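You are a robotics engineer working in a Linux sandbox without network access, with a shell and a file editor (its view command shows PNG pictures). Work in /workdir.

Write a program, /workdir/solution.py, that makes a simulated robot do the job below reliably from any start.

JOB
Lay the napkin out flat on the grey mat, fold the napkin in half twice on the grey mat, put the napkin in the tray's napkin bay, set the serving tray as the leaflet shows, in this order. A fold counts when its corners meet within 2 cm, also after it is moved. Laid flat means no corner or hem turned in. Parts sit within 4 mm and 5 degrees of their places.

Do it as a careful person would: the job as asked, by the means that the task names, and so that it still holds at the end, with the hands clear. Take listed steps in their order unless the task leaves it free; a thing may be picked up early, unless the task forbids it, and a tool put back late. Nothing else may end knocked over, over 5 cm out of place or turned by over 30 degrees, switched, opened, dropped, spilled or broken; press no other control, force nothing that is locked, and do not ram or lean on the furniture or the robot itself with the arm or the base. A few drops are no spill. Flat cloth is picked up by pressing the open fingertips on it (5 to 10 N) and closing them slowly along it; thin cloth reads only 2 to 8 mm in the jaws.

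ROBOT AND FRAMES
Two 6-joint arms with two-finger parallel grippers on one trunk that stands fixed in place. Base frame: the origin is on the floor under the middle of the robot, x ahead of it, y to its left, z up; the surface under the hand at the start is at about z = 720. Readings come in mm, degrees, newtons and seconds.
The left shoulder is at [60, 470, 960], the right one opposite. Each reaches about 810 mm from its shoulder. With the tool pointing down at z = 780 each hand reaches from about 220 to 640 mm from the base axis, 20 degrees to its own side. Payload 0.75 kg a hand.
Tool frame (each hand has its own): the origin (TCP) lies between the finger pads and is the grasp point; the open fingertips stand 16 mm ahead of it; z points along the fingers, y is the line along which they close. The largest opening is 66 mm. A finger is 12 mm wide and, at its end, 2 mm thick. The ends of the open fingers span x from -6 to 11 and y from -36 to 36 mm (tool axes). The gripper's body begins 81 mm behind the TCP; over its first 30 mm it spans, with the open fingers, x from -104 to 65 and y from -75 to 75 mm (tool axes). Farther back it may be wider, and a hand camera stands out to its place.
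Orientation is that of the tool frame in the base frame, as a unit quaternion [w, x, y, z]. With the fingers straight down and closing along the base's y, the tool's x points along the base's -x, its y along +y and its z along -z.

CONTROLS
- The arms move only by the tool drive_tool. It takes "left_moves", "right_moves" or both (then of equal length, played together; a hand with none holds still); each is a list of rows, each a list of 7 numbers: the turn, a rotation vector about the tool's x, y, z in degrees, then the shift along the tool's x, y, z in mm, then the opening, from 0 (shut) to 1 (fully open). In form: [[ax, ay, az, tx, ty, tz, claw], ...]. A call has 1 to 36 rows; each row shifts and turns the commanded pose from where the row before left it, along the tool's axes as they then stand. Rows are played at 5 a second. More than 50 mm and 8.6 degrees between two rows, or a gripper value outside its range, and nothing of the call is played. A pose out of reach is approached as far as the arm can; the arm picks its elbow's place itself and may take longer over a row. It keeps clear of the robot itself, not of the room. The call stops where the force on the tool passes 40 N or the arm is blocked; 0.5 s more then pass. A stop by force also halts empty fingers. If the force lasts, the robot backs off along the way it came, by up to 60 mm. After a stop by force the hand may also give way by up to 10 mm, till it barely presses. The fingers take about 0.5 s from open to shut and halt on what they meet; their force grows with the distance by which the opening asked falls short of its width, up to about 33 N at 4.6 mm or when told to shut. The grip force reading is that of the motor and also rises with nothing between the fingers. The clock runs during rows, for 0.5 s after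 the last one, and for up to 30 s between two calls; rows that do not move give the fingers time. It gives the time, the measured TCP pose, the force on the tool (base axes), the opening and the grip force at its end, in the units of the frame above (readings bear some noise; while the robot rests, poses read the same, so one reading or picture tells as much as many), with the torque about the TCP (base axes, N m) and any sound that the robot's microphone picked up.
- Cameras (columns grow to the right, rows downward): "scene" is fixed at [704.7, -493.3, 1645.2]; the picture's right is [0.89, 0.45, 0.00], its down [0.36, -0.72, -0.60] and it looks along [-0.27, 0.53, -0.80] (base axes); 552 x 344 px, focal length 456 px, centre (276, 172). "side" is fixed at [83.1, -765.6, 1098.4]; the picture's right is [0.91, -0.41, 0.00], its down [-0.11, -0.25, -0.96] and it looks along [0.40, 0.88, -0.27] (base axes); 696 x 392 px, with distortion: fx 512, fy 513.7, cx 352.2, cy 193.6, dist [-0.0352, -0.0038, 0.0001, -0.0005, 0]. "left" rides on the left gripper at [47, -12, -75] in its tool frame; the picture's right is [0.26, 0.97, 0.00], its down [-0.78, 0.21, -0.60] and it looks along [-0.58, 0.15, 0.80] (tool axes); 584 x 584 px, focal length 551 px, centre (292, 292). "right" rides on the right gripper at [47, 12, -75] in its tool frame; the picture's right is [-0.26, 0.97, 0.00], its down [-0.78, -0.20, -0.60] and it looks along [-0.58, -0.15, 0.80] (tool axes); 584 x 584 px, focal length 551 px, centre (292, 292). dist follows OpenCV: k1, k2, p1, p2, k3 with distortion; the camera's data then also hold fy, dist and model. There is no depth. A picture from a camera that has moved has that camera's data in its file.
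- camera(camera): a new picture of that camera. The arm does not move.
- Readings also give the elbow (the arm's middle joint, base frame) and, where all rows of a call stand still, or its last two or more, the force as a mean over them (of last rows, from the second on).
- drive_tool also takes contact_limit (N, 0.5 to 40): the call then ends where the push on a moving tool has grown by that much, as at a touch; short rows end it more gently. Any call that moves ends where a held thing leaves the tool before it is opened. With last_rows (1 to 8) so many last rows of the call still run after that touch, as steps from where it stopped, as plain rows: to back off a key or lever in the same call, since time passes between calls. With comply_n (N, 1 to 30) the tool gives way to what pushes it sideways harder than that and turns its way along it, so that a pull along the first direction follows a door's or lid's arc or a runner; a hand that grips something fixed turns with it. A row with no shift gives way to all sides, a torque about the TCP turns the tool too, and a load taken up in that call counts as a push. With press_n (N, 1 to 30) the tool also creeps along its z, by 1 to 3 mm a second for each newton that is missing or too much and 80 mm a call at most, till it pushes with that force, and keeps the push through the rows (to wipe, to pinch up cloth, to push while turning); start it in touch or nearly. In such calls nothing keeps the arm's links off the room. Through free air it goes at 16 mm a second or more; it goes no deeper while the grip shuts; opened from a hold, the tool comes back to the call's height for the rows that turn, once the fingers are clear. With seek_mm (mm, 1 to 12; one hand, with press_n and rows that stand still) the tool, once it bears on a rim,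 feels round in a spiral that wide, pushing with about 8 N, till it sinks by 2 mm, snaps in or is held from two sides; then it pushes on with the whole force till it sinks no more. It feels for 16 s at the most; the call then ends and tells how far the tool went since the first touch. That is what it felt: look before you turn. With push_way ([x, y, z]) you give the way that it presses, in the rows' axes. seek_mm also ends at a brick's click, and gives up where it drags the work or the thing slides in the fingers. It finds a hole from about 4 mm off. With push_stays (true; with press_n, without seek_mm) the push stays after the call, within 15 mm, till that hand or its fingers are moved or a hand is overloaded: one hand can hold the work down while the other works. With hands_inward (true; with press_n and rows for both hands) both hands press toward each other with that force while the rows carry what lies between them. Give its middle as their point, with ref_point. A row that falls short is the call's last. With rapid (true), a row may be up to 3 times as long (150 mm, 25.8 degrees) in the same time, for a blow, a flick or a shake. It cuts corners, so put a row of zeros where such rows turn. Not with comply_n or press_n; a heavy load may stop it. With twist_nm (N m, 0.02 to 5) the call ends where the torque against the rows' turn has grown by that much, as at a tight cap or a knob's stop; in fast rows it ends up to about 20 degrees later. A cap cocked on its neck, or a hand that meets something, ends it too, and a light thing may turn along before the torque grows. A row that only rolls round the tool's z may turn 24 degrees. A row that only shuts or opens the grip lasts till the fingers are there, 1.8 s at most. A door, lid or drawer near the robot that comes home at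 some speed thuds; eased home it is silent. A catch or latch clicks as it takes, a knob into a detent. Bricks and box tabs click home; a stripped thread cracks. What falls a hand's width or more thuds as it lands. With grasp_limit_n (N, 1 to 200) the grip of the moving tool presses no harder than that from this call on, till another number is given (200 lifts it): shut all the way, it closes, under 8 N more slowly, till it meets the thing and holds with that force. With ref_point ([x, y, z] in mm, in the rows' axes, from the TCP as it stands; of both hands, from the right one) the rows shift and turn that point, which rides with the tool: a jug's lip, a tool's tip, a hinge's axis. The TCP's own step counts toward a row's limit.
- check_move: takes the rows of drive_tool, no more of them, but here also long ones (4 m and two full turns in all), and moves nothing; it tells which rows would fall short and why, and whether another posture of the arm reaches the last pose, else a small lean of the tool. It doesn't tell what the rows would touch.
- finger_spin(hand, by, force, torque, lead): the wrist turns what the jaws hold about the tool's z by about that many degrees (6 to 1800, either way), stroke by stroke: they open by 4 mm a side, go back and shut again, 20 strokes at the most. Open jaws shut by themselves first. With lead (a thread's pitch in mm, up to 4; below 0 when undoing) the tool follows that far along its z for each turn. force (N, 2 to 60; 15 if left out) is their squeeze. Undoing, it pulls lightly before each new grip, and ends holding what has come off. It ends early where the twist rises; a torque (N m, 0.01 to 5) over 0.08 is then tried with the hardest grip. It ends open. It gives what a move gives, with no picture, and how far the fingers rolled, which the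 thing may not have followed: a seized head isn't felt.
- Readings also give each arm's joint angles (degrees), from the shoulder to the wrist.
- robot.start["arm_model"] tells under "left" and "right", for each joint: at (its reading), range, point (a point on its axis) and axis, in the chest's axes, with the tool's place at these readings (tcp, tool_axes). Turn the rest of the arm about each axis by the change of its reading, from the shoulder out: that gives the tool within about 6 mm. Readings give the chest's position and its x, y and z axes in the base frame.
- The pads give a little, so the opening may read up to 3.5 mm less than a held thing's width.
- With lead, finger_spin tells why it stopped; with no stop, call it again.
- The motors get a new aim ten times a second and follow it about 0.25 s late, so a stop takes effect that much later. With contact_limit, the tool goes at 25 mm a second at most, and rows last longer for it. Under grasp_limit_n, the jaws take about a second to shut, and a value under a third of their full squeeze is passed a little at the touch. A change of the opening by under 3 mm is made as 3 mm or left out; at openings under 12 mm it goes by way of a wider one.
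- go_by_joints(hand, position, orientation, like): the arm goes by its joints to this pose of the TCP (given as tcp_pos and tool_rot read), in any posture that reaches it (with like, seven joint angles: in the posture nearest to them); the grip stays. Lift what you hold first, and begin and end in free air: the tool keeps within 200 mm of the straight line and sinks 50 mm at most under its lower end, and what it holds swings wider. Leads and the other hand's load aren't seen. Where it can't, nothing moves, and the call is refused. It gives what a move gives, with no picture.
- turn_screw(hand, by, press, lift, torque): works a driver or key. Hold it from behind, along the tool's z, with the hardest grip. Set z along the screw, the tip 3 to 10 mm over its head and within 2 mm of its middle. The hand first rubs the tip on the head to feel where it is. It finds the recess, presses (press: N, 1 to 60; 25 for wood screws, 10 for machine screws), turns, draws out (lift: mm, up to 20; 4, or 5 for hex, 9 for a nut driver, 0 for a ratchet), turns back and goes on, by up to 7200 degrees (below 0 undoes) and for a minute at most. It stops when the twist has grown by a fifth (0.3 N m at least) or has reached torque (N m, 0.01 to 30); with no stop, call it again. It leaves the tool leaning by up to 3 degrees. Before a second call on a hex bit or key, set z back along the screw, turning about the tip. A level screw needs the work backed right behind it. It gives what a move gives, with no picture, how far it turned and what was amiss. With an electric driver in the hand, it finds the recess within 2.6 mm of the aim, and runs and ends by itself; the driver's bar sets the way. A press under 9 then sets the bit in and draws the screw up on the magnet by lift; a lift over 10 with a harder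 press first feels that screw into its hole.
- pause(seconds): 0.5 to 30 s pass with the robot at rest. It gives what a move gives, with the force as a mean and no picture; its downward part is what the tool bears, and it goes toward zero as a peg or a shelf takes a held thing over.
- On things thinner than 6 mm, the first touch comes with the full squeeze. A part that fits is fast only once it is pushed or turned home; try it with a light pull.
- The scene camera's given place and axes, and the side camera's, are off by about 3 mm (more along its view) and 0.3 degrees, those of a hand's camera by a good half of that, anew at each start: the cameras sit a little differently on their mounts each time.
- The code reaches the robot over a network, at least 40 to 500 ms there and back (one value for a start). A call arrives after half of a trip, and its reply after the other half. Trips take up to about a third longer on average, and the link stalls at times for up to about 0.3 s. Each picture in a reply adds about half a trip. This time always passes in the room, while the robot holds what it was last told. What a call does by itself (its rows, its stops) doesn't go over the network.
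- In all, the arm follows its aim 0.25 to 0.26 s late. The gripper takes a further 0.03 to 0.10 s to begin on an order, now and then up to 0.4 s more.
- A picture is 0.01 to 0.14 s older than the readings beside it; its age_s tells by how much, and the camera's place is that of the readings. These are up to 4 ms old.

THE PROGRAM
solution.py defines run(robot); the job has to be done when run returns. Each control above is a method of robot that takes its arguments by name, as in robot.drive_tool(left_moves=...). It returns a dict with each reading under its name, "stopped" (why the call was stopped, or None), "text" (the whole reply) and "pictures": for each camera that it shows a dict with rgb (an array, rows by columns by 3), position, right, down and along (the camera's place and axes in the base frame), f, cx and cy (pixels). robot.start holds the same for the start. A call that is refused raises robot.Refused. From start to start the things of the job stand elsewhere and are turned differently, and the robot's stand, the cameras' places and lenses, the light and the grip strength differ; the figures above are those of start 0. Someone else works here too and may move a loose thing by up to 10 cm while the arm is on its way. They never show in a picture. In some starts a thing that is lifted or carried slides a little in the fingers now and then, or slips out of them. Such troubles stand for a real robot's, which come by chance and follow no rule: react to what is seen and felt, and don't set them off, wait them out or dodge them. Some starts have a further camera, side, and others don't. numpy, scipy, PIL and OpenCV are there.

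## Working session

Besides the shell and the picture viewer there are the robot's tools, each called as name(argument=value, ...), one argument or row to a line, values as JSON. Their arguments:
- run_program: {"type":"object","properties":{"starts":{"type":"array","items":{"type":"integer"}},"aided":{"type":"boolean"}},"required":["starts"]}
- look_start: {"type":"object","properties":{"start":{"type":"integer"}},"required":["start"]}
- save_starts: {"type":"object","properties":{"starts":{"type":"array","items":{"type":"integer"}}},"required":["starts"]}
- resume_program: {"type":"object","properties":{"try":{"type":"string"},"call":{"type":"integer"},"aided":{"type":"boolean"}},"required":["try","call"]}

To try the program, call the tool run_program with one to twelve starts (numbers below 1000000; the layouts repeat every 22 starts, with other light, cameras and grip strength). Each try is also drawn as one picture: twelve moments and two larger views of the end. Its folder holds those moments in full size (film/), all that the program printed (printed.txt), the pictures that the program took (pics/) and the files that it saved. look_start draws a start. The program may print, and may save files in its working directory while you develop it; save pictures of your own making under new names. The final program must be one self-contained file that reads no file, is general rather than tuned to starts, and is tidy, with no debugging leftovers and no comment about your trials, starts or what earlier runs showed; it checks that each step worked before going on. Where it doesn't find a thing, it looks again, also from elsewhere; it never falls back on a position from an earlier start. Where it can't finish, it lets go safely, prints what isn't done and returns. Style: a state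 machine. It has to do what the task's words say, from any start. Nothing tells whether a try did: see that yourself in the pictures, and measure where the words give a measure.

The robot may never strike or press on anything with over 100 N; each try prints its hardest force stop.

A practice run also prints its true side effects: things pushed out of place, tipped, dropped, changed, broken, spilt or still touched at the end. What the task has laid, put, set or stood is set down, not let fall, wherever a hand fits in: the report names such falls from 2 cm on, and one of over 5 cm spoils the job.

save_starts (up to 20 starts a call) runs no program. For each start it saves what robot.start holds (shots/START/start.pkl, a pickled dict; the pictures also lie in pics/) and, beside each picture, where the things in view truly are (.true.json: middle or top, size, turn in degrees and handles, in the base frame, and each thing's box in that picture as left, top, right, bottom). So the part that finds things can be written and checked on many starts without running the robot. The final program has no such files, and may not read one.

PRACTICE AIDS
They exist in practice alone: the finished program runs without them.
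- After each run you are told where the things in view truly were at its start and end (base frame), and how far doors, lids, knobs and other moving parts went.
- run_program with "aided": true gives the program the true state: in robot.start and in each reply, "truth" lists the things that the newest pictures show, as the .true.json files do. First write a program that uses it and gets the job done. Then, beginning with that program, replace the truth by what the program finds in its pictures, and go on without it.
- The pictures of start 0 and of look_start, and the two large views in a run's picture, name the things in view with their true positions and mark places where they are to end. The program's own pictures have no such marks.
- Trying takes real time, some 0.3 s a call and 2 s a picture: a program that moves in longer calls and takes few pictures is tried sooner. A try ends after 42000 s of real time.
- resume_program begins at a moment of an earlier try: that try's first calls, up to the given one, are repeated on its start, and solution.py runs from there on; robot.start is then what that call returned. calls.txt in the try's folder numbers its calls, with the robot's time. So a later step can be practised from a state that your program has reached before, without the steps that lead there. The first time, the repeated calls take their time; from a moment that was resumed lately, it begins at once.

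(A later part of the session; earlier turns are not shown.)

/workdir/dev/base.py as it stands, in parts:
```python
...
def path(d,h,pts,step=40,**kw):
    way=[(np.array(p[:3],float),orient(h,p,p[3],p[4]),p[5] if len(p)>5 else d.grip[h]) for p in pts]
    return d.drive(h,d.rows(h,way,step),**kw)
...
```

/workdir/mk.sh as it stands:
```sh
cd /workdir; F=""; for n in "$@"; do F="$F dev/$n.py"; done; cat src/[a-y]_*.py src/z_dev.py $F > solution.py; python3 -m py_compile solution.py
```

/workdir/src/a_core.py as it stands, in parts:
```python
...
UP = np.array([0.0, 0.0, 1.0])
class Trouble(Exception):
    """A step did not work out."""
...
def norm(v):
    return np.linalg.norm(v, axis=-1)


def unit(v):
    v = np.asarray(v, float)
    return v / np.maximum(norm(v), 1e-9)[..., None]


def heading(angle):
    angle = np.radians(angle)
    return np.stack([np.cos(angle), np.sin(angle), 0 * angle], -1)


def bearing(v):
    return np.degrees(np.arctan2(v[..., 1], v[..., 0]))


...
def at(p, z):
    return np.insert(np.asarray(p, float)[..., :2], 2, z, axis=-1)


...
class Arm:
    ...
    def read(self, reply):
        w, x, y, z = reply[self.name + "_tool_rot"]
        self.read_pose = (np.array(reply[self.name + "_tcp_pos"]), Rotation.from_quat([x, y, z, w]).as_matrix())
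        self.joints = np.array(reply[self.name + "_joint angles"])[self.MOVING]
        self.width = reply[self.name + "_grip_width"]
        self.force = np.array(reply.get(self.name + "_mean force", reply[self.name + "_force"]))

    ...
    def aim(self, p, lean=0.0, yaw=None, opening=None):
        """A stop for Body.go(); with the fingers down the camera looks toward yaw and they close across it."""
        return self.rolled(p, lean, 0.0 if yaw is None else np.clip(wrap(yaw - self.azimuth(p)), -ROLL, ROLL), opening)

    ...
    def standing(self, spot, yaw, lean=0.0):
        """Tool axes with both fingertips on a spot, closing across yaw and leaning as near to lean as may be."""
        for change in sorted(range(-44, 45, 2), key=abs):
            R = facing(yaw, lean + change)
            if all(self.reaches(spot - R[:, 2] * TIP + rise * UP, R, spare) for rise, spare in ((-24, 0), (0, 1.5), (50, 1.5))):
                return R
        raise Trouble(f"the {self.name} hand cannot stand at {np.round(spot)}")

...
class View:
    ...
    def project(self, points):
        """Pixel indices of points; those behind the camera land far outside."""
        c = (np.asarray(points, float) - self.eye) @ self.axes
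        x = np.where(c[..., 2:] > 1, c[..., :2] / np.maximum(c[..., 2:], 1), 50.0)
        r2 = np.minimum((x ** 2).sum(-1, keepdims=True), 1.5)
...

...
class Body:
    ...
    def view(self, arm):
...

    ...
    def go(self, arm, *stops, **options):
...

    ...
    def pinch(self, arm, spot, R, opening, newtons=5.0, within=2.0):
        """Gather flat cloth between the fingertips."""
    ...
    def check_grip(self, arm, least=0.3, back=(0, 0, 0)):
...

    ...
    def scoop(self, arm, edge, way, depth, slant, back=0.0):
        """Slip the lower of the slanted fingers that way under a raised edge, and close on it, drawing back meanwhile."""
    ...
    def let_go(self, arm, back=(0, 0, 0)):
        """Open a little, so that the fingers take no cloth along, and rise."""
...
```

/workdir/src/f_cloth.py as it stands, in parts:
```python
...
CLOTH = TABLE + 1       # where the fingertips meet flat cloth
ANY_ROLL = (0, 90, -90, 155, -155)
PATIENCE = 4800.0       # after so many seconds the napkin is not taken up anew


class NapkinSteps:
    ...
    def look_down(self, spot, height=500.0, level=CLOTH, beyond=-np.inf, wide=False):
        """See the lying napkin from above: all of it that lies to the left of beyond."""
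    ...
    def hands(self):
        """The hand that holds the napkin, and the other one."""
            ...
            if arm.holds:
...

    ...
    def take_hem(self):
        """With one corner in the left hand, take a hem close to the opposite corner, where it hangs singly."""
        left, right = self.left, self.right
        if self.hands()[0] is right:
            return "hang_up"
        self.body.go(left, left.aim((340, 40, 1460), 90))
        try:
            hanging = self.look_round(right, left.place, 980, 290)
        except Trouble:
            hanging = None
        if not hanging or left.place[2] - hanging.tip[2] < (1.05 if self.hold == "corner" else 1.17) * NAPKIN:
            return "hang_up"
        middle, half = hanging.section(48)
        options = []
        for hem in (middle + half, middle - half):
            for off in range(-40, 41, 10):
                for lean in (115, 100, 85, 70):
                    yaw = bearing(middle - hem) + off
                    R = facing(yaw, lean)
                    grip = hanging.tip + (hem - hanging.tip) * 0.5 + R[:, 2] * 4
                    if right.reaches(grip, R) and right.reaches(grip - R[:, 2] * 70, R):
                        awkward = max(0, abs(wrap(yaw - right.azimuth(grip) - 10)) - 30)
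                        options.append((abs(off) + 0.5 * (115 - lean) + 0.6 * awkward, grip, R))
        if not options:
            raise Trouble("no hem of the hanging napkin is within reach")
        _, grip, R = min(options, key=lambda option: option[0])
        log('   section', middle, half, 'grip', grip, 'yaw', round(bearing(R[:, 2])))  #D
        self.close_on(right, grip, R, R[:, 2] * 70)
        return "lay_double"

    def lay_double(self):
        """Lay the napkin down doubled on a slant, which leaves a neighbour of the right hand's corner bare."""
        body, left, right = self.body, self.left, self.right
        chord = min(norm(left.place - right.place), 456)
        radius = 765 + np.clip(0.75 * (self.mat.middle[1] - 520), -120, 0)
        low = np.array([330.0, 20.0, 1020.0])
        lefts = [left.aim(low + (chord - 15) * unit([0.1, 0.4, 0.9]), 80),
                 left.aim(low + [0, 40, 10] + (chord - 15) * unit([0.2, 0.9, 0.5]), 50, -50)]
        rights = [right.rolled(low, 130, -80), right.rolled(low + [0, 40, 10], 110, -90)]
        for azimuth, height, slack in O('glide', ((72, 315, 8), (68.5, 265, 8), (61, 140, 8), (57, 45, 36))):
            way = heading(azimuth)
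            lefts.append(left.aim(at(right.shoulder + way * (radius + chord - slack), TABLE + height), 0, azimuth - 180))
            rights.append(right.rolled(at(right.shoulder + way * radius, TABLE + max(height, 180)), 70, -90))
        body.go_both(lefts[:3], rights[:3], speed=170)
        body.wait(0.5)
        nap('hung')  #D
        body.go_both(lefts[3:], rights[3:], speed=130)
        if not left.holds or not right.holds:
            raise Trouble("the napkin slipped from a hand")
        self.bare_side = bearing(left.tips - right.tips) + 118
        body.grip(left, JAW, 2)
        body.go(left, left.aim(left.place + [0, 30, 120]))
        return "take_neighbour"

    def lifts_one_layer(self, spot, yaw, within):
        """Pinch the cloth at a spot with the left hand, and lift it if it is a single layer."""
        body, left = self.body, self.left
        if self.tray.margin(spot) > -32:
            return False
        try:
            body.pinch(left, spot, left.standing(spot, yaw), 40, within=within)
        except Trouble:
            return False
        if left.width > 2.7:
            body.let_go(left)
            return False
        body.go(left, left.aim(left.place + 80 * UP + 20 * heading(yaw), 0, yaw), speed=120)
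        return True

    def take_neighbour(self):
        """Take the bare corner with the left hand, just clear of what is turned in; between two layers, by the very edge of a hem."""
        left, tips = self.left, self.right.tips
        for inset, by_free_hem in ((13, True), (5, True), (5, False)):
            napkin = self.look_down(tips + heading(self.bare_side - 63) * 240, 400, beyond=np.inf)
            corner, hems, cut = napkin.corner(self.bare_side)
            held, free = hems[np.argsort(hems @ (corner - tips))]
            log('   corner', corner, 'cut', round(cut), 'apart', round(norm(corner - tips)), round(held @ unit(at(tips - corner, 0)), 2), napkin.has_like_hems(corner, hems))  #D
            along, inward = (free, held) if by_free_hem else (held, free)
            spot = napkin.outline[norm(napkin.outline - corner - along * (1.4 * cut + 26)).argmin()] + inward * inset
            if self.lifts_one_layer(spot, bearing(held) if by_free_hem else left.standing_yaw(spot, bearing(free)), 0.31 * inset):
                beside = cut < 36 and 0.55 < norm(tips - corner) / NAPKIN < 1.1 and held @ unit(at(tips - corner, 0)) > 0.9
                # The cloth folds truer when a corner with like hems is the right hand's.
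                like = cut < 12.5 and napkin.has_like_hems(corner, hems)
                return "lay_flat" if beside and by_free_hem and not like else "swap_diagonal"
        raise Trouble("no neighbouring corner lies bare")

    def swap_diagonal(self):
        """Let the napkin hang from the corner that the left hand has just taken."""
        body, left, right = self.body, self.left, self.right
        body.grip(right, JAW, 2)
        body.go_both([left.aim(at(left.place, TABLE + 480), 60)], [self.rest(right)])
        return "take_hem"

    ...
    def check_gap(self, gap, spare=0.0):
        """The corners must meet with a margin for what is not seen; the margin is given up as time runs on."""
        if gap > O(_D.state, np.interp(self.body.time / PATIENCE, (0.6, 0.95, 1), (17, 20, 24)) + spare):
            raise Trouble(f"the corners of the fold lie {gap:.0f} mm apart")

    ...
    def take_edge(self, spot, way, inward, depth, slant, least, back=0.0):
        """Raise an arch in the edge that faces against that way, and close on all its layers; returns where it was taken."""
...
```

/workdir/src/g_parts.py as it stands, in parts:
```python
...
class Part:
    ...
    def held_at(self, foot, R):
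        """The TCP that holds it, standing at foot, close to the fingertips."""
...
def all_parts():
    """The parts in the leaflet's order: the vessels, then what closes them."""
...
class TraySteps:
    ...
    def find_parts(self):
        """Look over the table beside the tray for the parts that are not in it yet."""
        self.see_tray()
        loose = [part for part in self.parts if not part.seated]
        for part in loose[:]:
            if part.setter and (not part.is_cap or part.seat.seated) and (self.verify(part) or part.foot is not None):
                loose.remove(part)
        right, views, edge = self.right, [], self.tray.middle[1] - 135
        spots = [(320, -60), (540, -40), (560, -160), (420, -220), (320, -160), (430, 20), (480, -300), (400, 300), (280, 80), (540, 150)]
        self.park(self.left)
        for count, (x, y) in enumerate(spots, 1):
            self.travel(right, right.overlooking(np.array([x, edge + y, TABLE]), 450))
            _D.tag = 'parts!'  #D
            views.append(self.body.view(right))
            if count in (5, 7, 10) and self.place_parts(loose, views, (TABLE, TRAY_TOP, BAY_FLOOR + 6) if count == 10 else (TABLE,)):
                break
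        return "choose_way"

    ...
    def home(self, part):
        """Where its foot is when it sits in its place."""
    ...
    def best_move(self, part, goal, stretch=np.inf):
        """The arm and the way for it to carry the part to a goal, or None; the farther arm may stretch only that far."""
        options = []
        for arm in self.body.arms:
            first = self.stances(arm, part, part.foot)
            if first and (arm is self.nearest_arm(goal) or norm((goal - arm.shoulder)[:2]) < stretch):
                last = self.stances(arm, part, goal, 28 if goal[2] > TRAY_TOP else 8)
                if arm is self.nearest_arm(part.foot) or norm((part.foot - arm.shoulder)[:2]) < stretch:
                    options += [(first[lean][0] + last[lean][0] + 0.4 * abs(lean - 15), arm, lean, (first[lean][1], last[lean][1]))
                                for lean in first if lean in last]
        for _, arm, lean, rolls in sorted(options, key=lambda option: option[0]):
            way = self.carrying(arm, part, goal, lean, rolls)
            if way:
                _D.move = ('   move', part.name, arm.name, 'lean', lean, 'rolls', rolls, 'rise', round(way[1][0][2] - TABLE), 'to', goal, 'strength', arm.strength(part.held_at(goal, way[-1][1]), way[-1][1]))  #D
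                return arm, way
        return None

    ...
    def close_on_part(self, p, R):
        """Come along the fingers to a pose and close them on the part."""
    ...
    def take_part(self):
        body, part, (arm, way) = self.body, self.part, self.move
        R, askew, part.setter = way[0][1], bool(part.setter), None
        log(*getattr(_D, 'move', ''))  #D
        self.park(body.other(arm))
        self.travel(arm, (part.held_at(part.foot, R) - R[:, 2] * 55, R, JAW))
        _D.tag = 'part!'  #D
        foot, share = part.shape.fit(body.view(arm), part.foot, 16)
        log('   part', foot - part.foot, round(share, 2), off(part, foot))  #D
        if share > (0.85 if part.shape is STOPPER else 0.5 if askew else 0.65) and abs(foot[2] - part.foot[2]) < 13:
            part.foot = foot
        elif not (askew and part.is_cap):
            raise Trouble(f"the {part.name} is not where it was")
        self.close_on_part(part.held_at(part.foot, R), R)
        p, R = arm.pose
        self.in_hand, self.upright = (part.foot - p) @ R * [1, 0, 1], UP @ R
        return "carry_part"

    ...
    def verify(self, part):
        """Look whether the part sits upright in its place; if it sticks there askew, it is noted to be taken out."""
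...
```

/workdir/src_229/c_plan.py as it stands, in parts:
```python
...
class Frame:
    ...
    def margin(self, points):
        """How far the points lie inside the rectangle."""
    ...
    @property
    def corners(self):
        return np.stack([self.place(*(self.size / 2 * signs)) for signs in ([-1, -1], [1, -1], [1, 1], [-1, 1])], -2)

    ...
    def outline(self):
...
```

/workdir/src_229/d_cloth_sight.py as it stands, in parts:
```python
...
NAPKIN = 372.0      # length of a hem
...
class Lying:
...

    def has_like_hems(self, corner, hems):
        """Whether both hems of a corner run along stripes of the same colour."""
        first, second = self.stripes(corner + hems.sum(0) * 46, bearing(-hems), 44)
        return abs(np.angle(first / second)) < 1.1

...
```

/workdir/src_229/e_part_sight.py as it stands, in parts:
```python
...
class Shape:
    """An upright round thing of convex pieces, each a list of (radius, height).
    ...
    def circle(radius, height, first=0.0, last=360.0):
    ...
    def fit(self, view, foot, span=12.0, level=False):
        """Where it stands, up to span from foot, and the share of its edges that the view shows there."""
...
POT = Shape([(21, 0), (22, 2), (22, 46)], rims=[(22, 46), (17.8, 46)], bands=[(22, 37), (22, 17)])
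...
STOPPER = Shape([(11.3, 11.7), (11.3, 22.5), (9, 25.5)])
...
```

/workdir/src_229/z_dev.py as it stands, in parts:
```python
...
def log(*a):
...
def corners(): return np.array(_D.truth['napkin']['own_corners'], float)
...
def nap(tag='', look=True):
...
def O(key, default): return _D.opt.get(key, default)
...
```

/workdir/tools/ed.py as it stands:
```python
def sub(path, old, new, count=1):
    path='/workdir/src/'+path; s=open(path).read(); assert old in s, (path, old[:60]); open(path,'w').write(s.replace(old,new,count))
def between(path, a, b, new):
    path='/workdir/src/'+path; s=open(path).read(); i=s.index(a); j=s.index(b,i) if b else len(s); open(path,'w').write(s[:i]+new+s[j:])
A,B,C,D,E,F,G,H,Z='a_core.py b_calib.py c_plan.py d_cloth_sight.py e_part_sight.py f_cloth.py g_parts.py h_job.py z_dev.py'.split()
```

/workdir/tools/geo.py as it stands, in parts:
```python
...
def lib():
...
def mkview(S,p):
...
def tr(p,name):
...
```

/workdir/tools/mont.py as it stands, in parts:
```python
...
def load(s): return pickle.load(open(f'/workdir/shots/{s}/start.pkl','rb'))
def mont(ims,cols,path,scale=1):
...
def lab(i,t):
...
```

```bash
cd /workdir; grep -h "  corner \[" runs/231_start1119/log.txt runs/231_start894/log.txt | uniq -f1 | cut -c1-100; cat > /tmp/ck.py <<'E'
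import sys;sys.path.insert(0,'/workdir/tools')
from geo import *
S=lib(); S.log=lambda *a:None; UP=S.UP
ims=[]
for st,calls in((1110,(428,516,629)),(1117,(438,525,611)),(1120,(412,500))):
    d=f'/workdir/runs/231_start{st}'; L=open(d+'/log.txt').read(); I={int(c):i for i,c in enumerate(re.findall(r'^--- (\d+) camera',open(d+'/text.txt').read(),re.M))}
    for k,c in enumerate(calls):
        p=pickle.load(open(d+f'/p{I[c]:03d}.pkl','rb')); v=mkview(S,p); part=S.all_parts()[4+k]
        m=re.search(rf'\[{c}\] +part \[(.*?)\] \S+ \[(.*?)\]',L); a,b=(np.array(x.split(),float) for x in m.groups())
        true=np.array(tr(p,part.name)['centre'])-12.5*UP; prior=true+b-a
        f1,s1=part.shape.fit(v,prior,16,level=True); f2,s2=S.POT.fit(v,prior-42.5*UP,16,level=True); f2=f2+42.5*UP
        print(st,c,p['cam'],'prior',prior-true,'level',f1-true,round(s1,2),'vessel',f2-true,round(s2,2))
        im=p['rgb'].copy()
        for f,col in((prior,(255,0,0)),(f1,(255,255,0)),(f2,(0,255,255))):
            cv2.polylines(im,[np.round(v.project(f+S.Shape.circle(7,22))).astype(np.int32)],True,col,1)
        u=np.clip(v.project(prior+12*UP).astype(int),130,454); ims.append(lab(cv2.resize(im[u[1]-130:u[1]+130,u[0]-130:u[0]+130][::-1,::-1],(390,390)),f'{st} {c}'))
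mont(ims,4,'/workdir/view/m.png')
E
python3 /tmp/ck.py
```

```text
[107]    corner [401.4 414.9 721. ] cut 5 apart 300 0.99 True
[105]    corner [334.3 353.4 721. ] cut 5 apart 314 0.99 False
[160]    corner [390.2 340.6 721. ] cut 5 apart 301 0.97 False
[215]    corner [384.5 332.9 721. ] cut 12 apart 296 1.0 True
[267]    corner [373.  329.2 721. ] cut 7 apart 298 0.99 False
1110 428 left prior [ 3.5  3.6 -1.4] level [ 1.5 -1.3 -1.4] 0.86 vessel [ 5.5 -3.3 -1.4] 0.62
1110 516 left prior [ 1.5 -2.9 -1.6] level [ 4.2  1.1 -1.6] 0.7 vessel [ 7.3  0.  -1.6] 0.57
1110 629 left prior [ 0.7 -2.2 -2.2] level [ 2.5  1.8 -2.2] 0.79 vessel [ 5.6 -0.4 -2.2] 0.65
1117 438 left prior [ 5.2 -0.1  0.1] level [-0.6  2.8  0.1] 0.88 vessel [3.4 0.6 0.1] 0.68
1117 525 right prior [ 3.9  9.3 -0.2] level [ 4.8 -0.7 -0.2] 0.76 vessel [20.8 21.3 -0.2] 0.42
1117 611 right prior [ 4.7 10.  -1. ] level [ 6.7  0.  -1. ] 1.0 vessel [23.4 19.1 -1. ] 0.39
1120 412 left prior [6.3 4.  3.3] level [2.5 6.9 3.3] 0.79 vessel [8.5 5.8 3.3] 0.77
1120 500 right prior [6.  3.1 2.1] level [7.1 5.1 2.1] 0.87 vessel [19.1 18.2  2.1] 0.45
```

View /workdir/view/m.png

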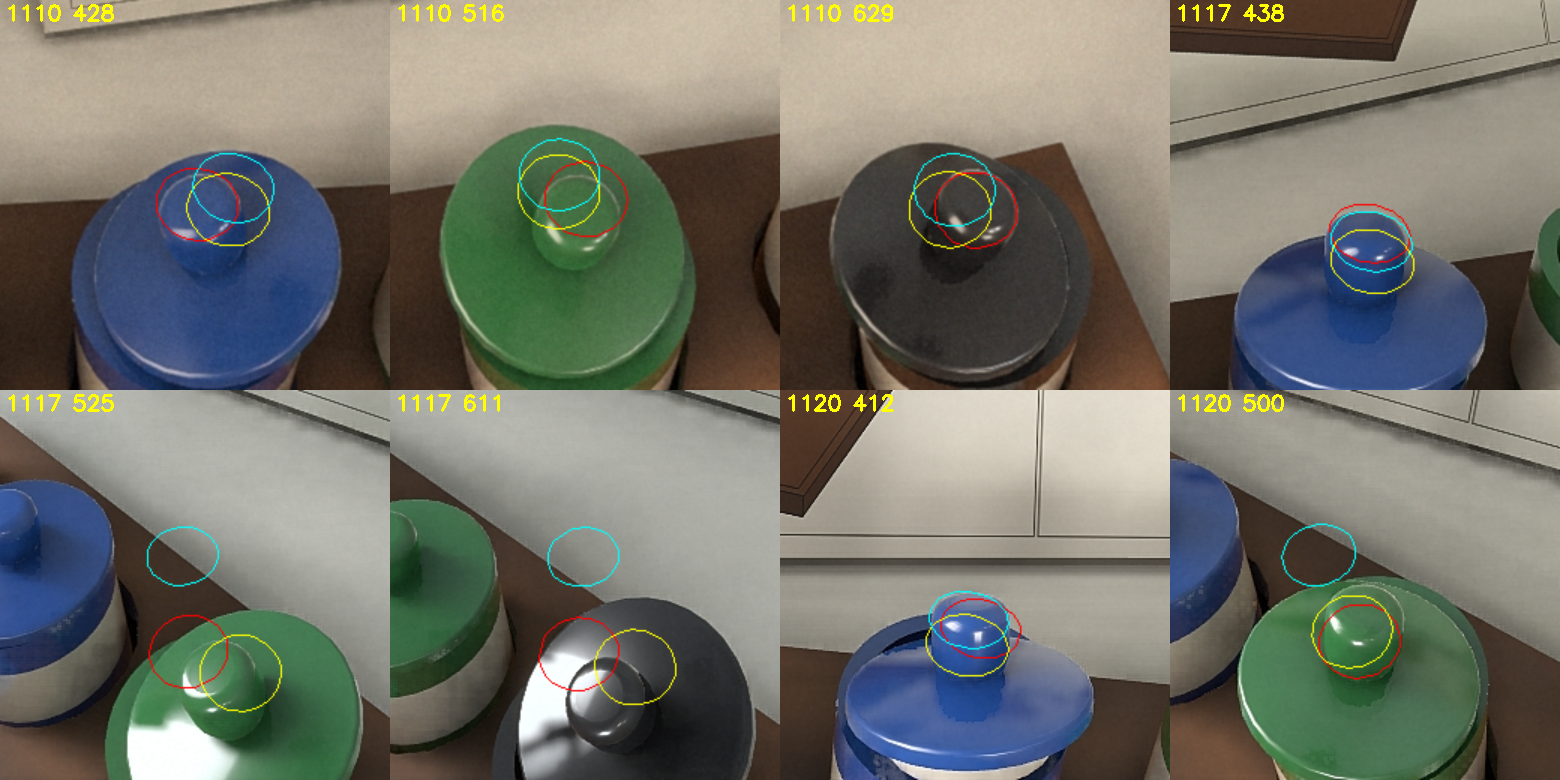

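```bash
cd /workdir; cat > /tmp/e3.py <<'E'
import sys;sys.path.insert(0,'/workdir/tools')
from ed import *
sub(G,'''        R, askew, part.setter = way[0][1], bool(part.setter), None
''','''        R, askew = way[0][1], norm((part.foot - self.home(part))[:2]) < 25
''')
sub(G,'''        foot, share = part.shape.fit(body.view(arm), part.foot, 16)
''','''        foot, share = part.shape.fit(body.view(arm), part.foot, 16, level=askew and part.is_cap)
''')
between(G,'''        if share > (0.85 if part.shape is STOPPER else 0.5 if askew''','''        return "carry_part"''','''        if share < (0.5 if askew else 0.85 if part.shape is STOPPER else 0.65) or abs(foot[2] - part.foot[2]) > 13:
            raise Trouble(f"the {part.name} is not where it was")
        part.foot = foot
        self.close_on_part(part.held_at(foot, R), R)
        p, R = arm.pose
        self.in_hand, self.upright, part.setter = (foot - p) @ R * [1, 0, 1], UP @ R, None
''')
sub(G,'''        loose = [part for part in self.parts if not part.seated]
        for part in loose[:]:
            if part.setter and (not part.is_cap or part.seat.seated) and (self.verify(part) or part.foot is not None):
''','''        loose = [part for part in self.parts if not part.seated]
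        trusting = self.visits["find_parts"] % 4      # now and then a part that seems to stick askew is sought elsewhere too
        for part in loose[:]:
            if part.setter and (not part.is_cap or part.seat.seated) and (self.verify(part) or trusting and part.foot is not None):
''')
between(F,'    def lifts_one_layer(self','    def swap_diagonal(self):','''    def take_neighbour(self):
        """Take the bare corner with the left hand, by its free hem and just clear of what is turned in."""
        body, left, tips = self.body, self.left, self.right.tips
        napkin = self.look_down(tips + heading(self.bare_side - 63) * 240, 400, beyond=np.inf)
        corner, hems, cut = napkin.corner(self.bare_side)
        held, free = hems[np.argsort(hems @ (corner - tips))]
        log('   corner', corner, 'cut', round(cut), 'apart', round(norm(corner - tips)))  #D
        spot = napkin.outline[norm(napkin.outline - corner - free * (1.4 * cut + 26)).argmin()] + held * 13
        if self.tray.margin(spot) > -32:
            raise Trouble("the neighbouring corner lies too close to the tray")
        body.pinch(left, spot, left.standing(spot, bearing(held)), 40, within=4)
        if left.width > 2.7:
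            body.let_go(left)
            raise Trouble("the neighbouring corners lie on each other")
        body.go(left, left.aim(left.place + 80 * UP + 20 * held, 0, bearing(held)), speed=120)
        beside = cut < 36 and 0.55 < norm(tips - corner) / NAPKIN < 1.1 and held @ unit(at(tips - corner, 0)) > 0.9
        return "lay_flat" if beside else "swap_diagonal"

''')
between(D,'    def has_like_hems(','    def corners(self):','')
sub(F,'''        for azimuth, height, slack in O('glide', ((72, 315, 8), (68.5, 265, 8), (61, 140, 8), (57, 45, 36))):''','''        for azimuth, height, slack in STRAIGHT_GLIDE if self.hold == "heap" else TAUT_GLIDE:''')
sub(F,'''PATIENCE = 4800.0       # after so many seconds the napkin is not taken up anew
''','''PATIENCE = 5400.0       # after so many seconds the napkin is not taken up anew

# Ways to lay the doubled napkin down: azimuth from the right shoulder, height, and slack between the hands.
STRAIGHT_GLIDE = (72, 315, 8), (68.5, 265, 8), (61, 140, 8), (57, 45, 36)
TAUT_GLIDE = (72, 305, 8), (69.3, 240, 8), (62.4, 218, 8), (58.8, 140, 8), (56.5, 45, 36)
''')
sub(F,'''        options = []
        for hem in (middle + half, middle - half):''','''        # The farther from the corner it is taken, the farther apart the other two come to lie.
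        options, share = [], 0.62 if self.visits["take_neighbour"] else 0.5
        for hem in (middle + half, middle - half):''')
sub(F,'(hem - hanging.tip) * 0.5 +','(hem - hanging.tip) * share +')
E
python3 /tmp/e3.py; cat runs/229_*/printed.txt | sed -e 's/^[0-9]* s, //; s/[0-9]\+ mm/N mm/' | sort | uniq -c | sort -rn | head -30; for s in 1000 1005; do grep -v choose_way runs/229_start$s/printed.txt | cut -c1-75 | head -24; done; grep -h "apart" runs/229_*/printed.txt | sed -e 's/.* s, //; s/: the corners of the fold lie//; s/ mm apart//' | sort | tr '\n' ';'
```

```text
     13 choose_way: the green lid is not seen standing where a hand can fetch it
      6 pass_tip: the fingers missed the hanging napkin
      5 check_strip: the corners of the fold lie N mm apart
      4 stow: the fingers did not get hold of the cloth
      4 fold_second: only one layer of the strip was taken
      4 check_bay: the corners of the fold lie N mm apart
      3 take_hem: the fingers missed the hanging napkin
      3 spread: the napkin does not lie flat
      2 take_part: the oregano pot is not where it was
      2 take_neighbour: stopped in row 5 (left hand): the held thing left the tool; the commanded pose is now the measured one
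      2 take_neighbour: no neighbouring corner lies bare
      2 spread: the napkin does not lie open
      2 mark_hem: the fingers did not get hold of the cloth
      2 check_square: the corners of the fold lie N mm apart
      2 Not done: the green lid is not in its place.
      1 take_part: the fingers did not get the blue lid
      1 take_neighbour: stopped in row 4 (left hand): the held thing left the tool; the commanded pose is now the measured one
      1 take_end: the fingers did not get hold of the cloth
      1 swap_diagonal: stopped in row 9 (left hand): the held thing left the tool; the commanded pose is now the measured one
      1 seat_part: the right hand cannot reach [566. -71. 832.]
      1 put_back: the right hand cannot reach [570. -61. 839.]
      1 pinch_hem: the fingers did not get hold of the cloth
      1 lift_napkin: the fingers did not get hold of the cloth
      1 lift_napkin: stopped in row 6 (left hand): the held thing left the tool; the commanded pose is now the measured one
      1 lay_flat: the napkin slipped from a hand
      1 lay_double: the napkin slipped from a hand
      1 check_tray: the yellow stopper is no longer in its place
      1 check_part: the oregano pot does not sit in its place
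      1 check_part: the green lid does not sit in its place
      1 Not done: the yellow stopper is not in its place.
607 s, fold_second: only one layer of the strip was taken
665 s, fold_second: only one layer of the strip was taken
813 s, stow: the fingers did not get hold of the cloth
869 s, stow: the fingers did not get hold of the cloth
941 s, check_bay: the corners of the fold lie 23 mm apart
971 s, lift_napkin: the fingers did not get hold of the cloth
1516 s, take_neighbour: no neighbouring corner lies bare
2127 s, fold_second: only one layer of the strip was taken
2243 s, check_square: the corners of the fold lie 22 mm apart
2415 s, pass_tip: the fingers missed the hanging napkin
2456 s, pass_tip: the fingers missed the hanging napkin
2497 s, pass_tip: the fingers missed the hanging napkin
2619 s, take_hem: the fingers missed the hanging napkin
3053 s, mark_hem: the fingers did not get hold of the cloth
3098 s, mark_hem: the fingers did not get hold of the cloth
3818 s, check_part: the green lid does not sit in its place
Not done: the green lid is not in its place.
617 s, stow: the fingers did not get hold of the cloth
656 s, stow: the fingers did not get hold of the cloth
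722 s, check_bay: the corners of the fold lie 71 mm apart
1576 s, swap_diagonal: stopped in row 9 (left hand): the held thing left th
2061 s, spread: the napkin does not lie flat
3293 s, pass_tip: the fingers missed the hanging napkin
3344 s, pass_tip: the fingers missed the hanging napkin
4145 s, take_neighbour: stopped in row 5 (left hand): the held thing left t
4978 s, check_strip: the corners of the fold lie 22 mm apart
Not done: the napkin does not lie folded in its bay.
Not done: the salt pot is not in its place.
Not done: the oregano pot is not in its place.
Not done: the pepper pot is not in its place.
Not done: the oil cruet is not in its place.
Not done: the blue lid is not in its place.
Not done: the green lid is not in its place.
Not done: the black lid is not in its place.
Not done: the yellow stopper is not in its place.
check_bay 23;check_bay 31;check_bay 58;check_bay 71;check_square 22;check_square 31;check_strip 17;check_strip 17;check_strip 20;check_strip 20;check_strip 22;
```

```bash
cd /workdir; python3 tools/cs2.py 229:1005 | cut -c1-1500; grep -l "check_bay" runs/229_*/printed.txt; grep -h "check_bay\|stow" runs/229_*/printed.txt | cut -c1-60; python3 tools/cp.py 229:1005 "560<t<725" 200
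```

```text
229:1005 |60LhNsts9(163)p2spt2cp2q2csRqcqcqc|735LhNh2HhNh2HhNh2HhN3h2H|1391LNh2HhN|1588LhNs17(360)|2072Lh2HhNh2HhNh2HhNst2stststststststst2s2t|2842LN|2854Lh2HhNh2Hh2HhNh5|3382Lh2HhNhNh2Hh2Hh2Hh|3925Lh2HhNhNHhNhNhN2hNs2ts2ts11(247)pqs2pst2cp
runs/229_start1000/printed.txt
runs/229_start1004/printed.txt
runs/229_start1005/printed.txt
runs/229_start1009/printed.txt
813 s, stow: the fingers did not get hold of the cloth
869 s, stow: the fingers did not get hold of the cloth
941 s, check_bay: the corners of the fold lie 23 mm apart
870 s, check_bay: the corners of the fold lie 31 mm apart
617 s, stow: the fingers did not get hold of the cloth
656 s, stow: the fingers did not get hold of the cloth
722 s, check_bay: the corners of the fold lie 71 mm apart
554 s, check_bay: the corners of the fold lie 58 mm apart
24
```

View /workdir/view/m.png

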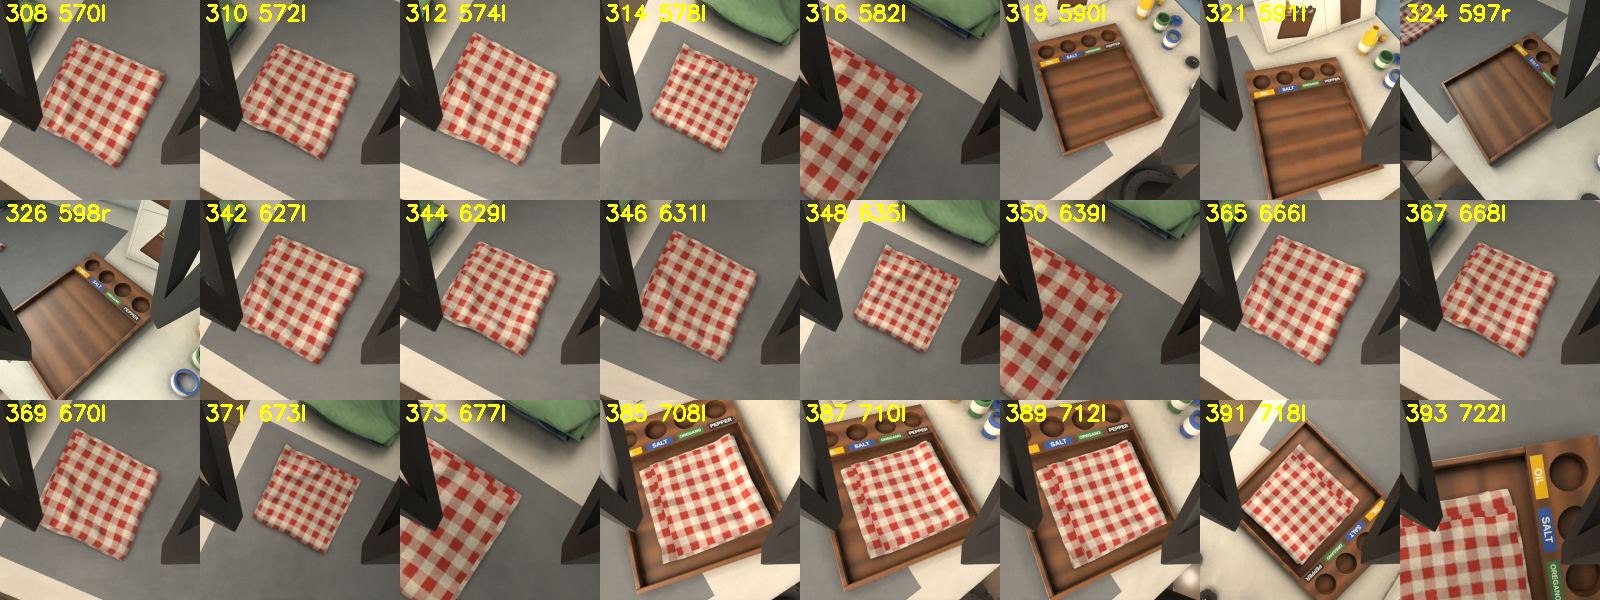

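```bash
cd /workdir; cat > tools/sw9.py <<'E'
import re,glob,sys,numpy as np
R=[]
for d in sorted(glob.glob('/workdir/runs/*_start*')):
    run=int(d.split('/')[-1].split('_')[0])
    if run<int(sys.argv[1]): continue
    try: L=open(d+'/log.txt').read().split('\n')
    except: continue
    cur=None;state='';n=0;loop=g=None
    for l in L:
        m=re.search(r'== (\w+) t=',l)
        if m:
            state=m[1]
            if state=='lift_napkin': n=0;cur=None
            if state=='stow': n+=1; cur=dict(id=d.split('/')[-1].replace('_start',':'),n=n,loop=loop,g0=g,m='direct',st=0); R.append(cur)
        m=re.search(r' loop (\S+)',l)
        if m: loop=float(m[1])
        m=re.search(r'GAP (\d+) true (\d+)',l)
        if m:
            g=(int(m[1]),int(m[2]))
            if cur and 'g1' not in cur: cur['g1']=g; cur['end']=state[6:]
        if state=='stow':
            if ' mouth ' in l: cur['m']='arch'
            if 'stalled' in l: cur['st']+=1
            m=re.search(r' toe \[(.*)\]',l)
            if m: v=np.array(m[1].split(),float); cur['toe']=(round(np.hypot(*v[:2])),round(v[2]))
            m=re.search(r'scoop w (\S+)',l)
            if m: cur['w']=float(m[1])
for r in R: print(*[str(r.get(k,'-')).replace(' ','') for k in('id','n','m','loop','st','toe','w','g0','g1','end')])
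E
python3 tools/sw9.py 222 | paste - - | column -t | cut -c1-170
```

```text
bash: column: command not found
```

```bash
cd /workdir; python3 tools/sw9.py 223
```

```text
223:432 1 direct None 0 - - None (17,9) square
223:432 2 direct None 0 - - (17,9) (82,43) bay
224:432 1 arch None 0 (12,1) 2.2 None (20,13) bay
225:398 1 direct 10.5 1 (23,2) 2.5 (24,18) (26,26) bay
225:407 1 direct 13.0 1 (19,1) 8.7 (25,31) (30,30) bay
225:422 1 direct 10.0 0 (14,1) 2.3 (15,16) (18,21) bay
225:423 1 direct 11.0 1 (40,3) 2.4 (7,15) (7,9) bay
225:426 1 direct 12.5 0 (16,0) 2.3 (7,18) (9,18) bay
225:433 1 arch 4.0 0 (14,0) 2.5 (10,10) (25,26) bay
225:436 1 direct 7.0 1 (21,0) 2.2 (11,19) (9,21) bay
225:437 1 arch -30.0 0 (14,-1) 1.5 (18,17) (16,21) square
225:437 2 arch 10.0 0 (14,-1) 2.2 (16,21) (54,36) bay
225:438 1 arch 5.0 0 (14,1) 2.3 (20,22) (23,14) bay
225:439 1 direct 7.0 0 (14,1) 2.0 (10,12) (10,12) square
225:439 2 arch 3.0 0 (13,2) 6.1 (10,12) (11,12) bay
227:352 1 direct 10.0 1 (29,0) 2.9 (9,17) (10,11) bay
227:353 1 direct 12.0 0 (14,0) 2.3 (9,15) (8,9) bay
227:358 1 direct 9.0 0 (13,2) 2.0 (17,23) (18,23) square
227:358 2 arch 22.0 1 (30,0) 11.2 (18,23) (27,24) bay
227:358 1 direct 9.0 1 (22,2) 2.2 (15,22) (14,12) bay
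227:362 1 direct 6.0 0 (17,1) 0.0 (20,10) (20,10) square
227:362 2 arch 6.5 0 (14,0) 0.0 (20,10) (21,12) square
227:362 3 arch 4.0 0 (13,-1) 0.0 (21,12) (19,14) square
227:362 4 arch 3.0 0 (13,-1) 0.0 (19,14) (19,14) square
227:362 5 arch 7.0 0 (12,0) 0.0 (19,14) (18,13) square
227:362 6 arch 2.0 0 (11,-1) 0.0 (18,13) - -
227:368 1 direct 6.0 0 (13,1) 0.0 (20,28) (21,30) square
227:368 2 arch 6.0 0 (12,0) 2.3 (21,30) (50,31) bay
227:368 1 direct 10.0 0 (16,1) 2.0 (20,17) (20,18) square
227:368 2 arch 19.0 0 (14,0) 1.7 (20,18) (22,21) square
227:368 3 arch 11.0 0 (13,1) 2.3 (22,21) (57,34) bay
227:369 1 direct 11.0 0 (14,1) 2.4 (9,15) (10,13) bay
227:372 1 arch 1.0 0 (14,0) 2.4 (10,8) (12,8) bay
228:355 1 direct 7.0 0 (12,1) 2.6 (19,13) (18,6) bay
228:361 1 direct 4.0 0 (17,-2) 0.0 (8,13) (8,12) square
228:361 2 direct 6.0 0 (18,-2) 1.4 (8,12) (8,12) square
228:361 3 direct 4.0 0 (17,-2) 2.9 (8,12) - -
228:398 1 direct 14.0 0 (16,1) 2.2 (22,20) - -
228:430 1 direct 5.0 0 (17,4) 2.6 (20,19) (15,15) bay
```

```bash
cd /workdir; python3 tools/cp.py 229:1004 "795<t<871" 200 >/dev/null; cp view/m.png /tmp/a.png; python3 tools/cp.py 229:1009 "478<t<555" 200 >/dev/null; python3 -c "
import cv2,numpy as np
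cv2.imwrite('view/m.png',np.vstack([cv2.imread('/tmp/a.png'),cv2.imread('view/m.png')]))"; for a in "1004 820 860" "1009 500 545" "1005 598 620"; do set -- $a; awk -v a=$2 -v b=$3 '$2>a&&$2<b{printf "%s:%.1f%s ", $1,$2-l,substr($NF,1,1)} {l=$2}' runs/229_start$1/calls.txt; echo; done
```

```text
370:4.1d 371:1.8d 372:1.4d 373:0.5c 374:4.2d 375:1.3d 376:1.4d 377:1.4d 378:1.6d 379:1.9d 380:3.1d 381:7.4d 382:2.0d 383:2.2d 384:2.9d 385:0.4c 386:2.4d 387:0.4c 
285:3.0d 286:0.1c 287:1.3d 288:0.0c 289:3.9d 290:3.8d 291:0.8d 292:0.8d 293:1.2d 294:0.7d 295:3.6d 296:1.3d 297:1.0d 298:0.0c 299:3.9d 300:1.0d 301:1.0d 302:1.0d 303:1.2d 304:1.6d 305:2.1d 306:6.9d 307:1.0d 308:1.7d 309:2.3d 310:0.0c 
325:1.2d 326:0.2c 327:4.0d 328:2.9d 329:1.1d 330:1.2d 331:1.1d 332:1.2d 333:1.7d 334:2.3d 335:1.3d 336:1.9d 337:1.1d 
```

View /workdir/view/m.png

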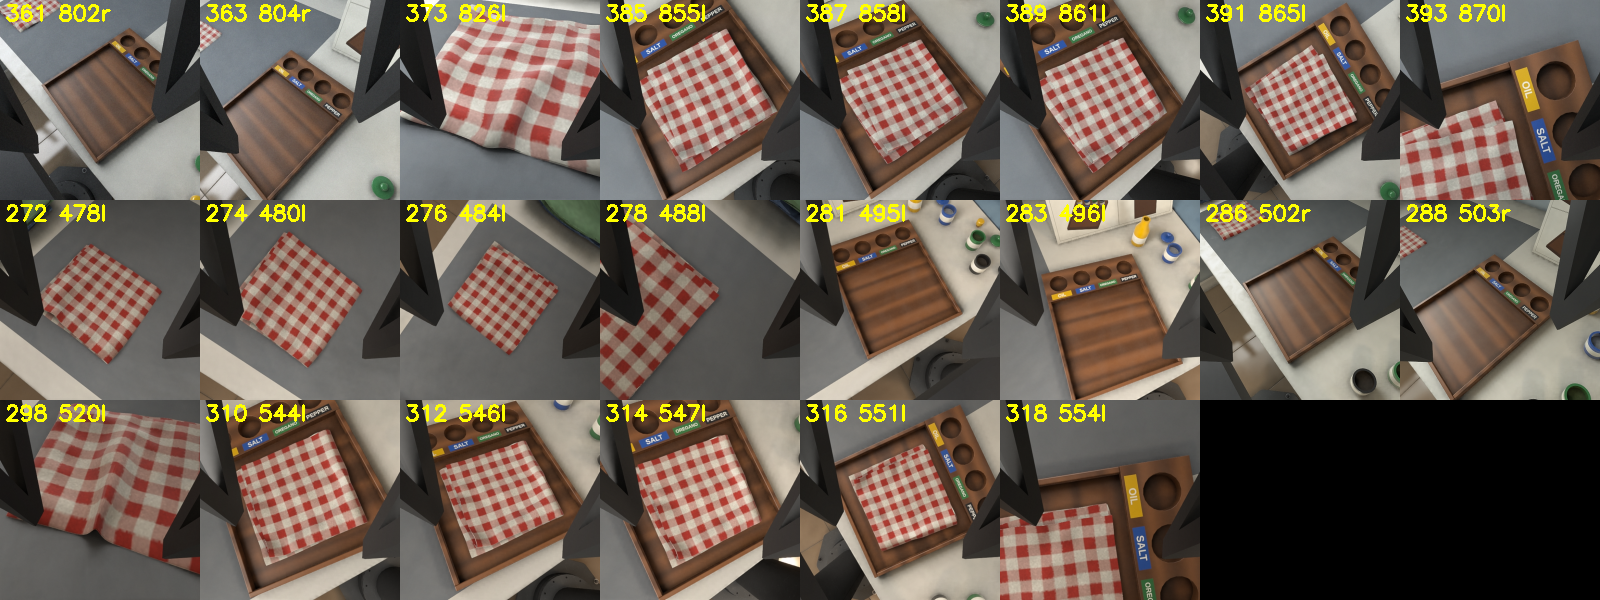

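```bash
cd /workdir; cat > /tmp/e4.py <<'E'
import sys;sys.path.insert(0,'/workdir/tools')
from ed import *
between(F,'''        back = max(22 - 8 * self.visits["stow"], 0)''','''        nap('pinched3')''','''        tries = self.visits["stow"]
        back = np.interp(tries, (1, 3, 6), (14, 10, 0))
        if tries < (4 if self.loop > 3.5 else 3):
            body.scoop(left, edge + (1.5 - 3 * tries) * UP, way, 18, 55, back)
            body.check_grip(left, 1.6, -way * 25)
        else:
            self.take_edge(at(edge, CLOTH), way, 12, 14, 50, 1.6, back)
''')
E
python3 /tmp/e4.py; python3 tools/cp.py 229:1005 "2440<t<2800" 160
```

```text
39
```

View /workdir/view/m.png

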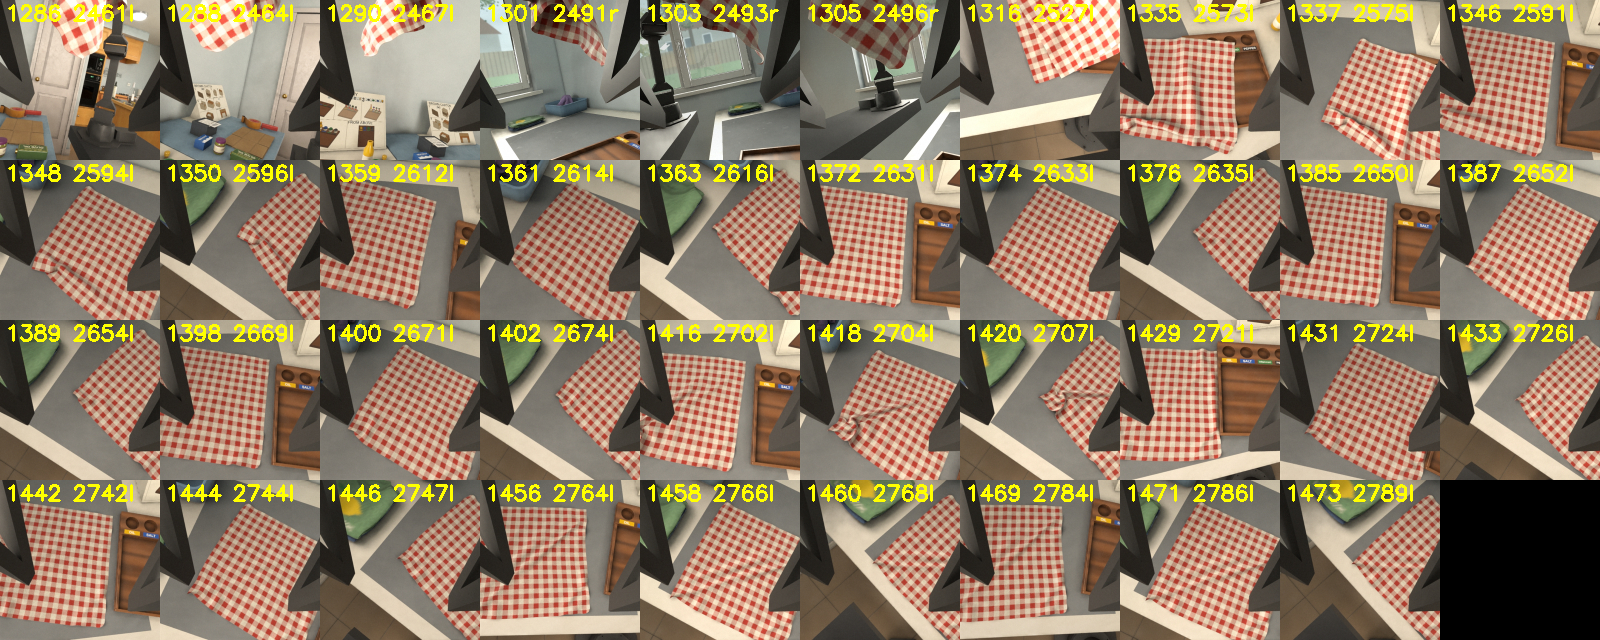

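```bash
cd /workdir && sh mk.sh main; cd tools; timeout 400 python3 dry.py "[3]" '{"until":"find_parts","check_strip":99,"check_square":99,"check_bay":99}' | grep -v "Not done" | tail -40
```

```text
start 3
    hand_over_hem body low left 738 [551.  141.2 697.6]
    hand_over_hem unreachable left [552.  140.7 679.4] [ 29.2  70.4  45.6  16.   59.8 -74.1]
    pinch_hem body low left 739 [590.1 462.1 686.9]
    fold_first body low left 716 [588.1 461.6 663.7]
    take_end body low left 740 [459.9 166.4 734.5]
    stow body low left 739 [488.  346.8 753.2]
    time 533
```

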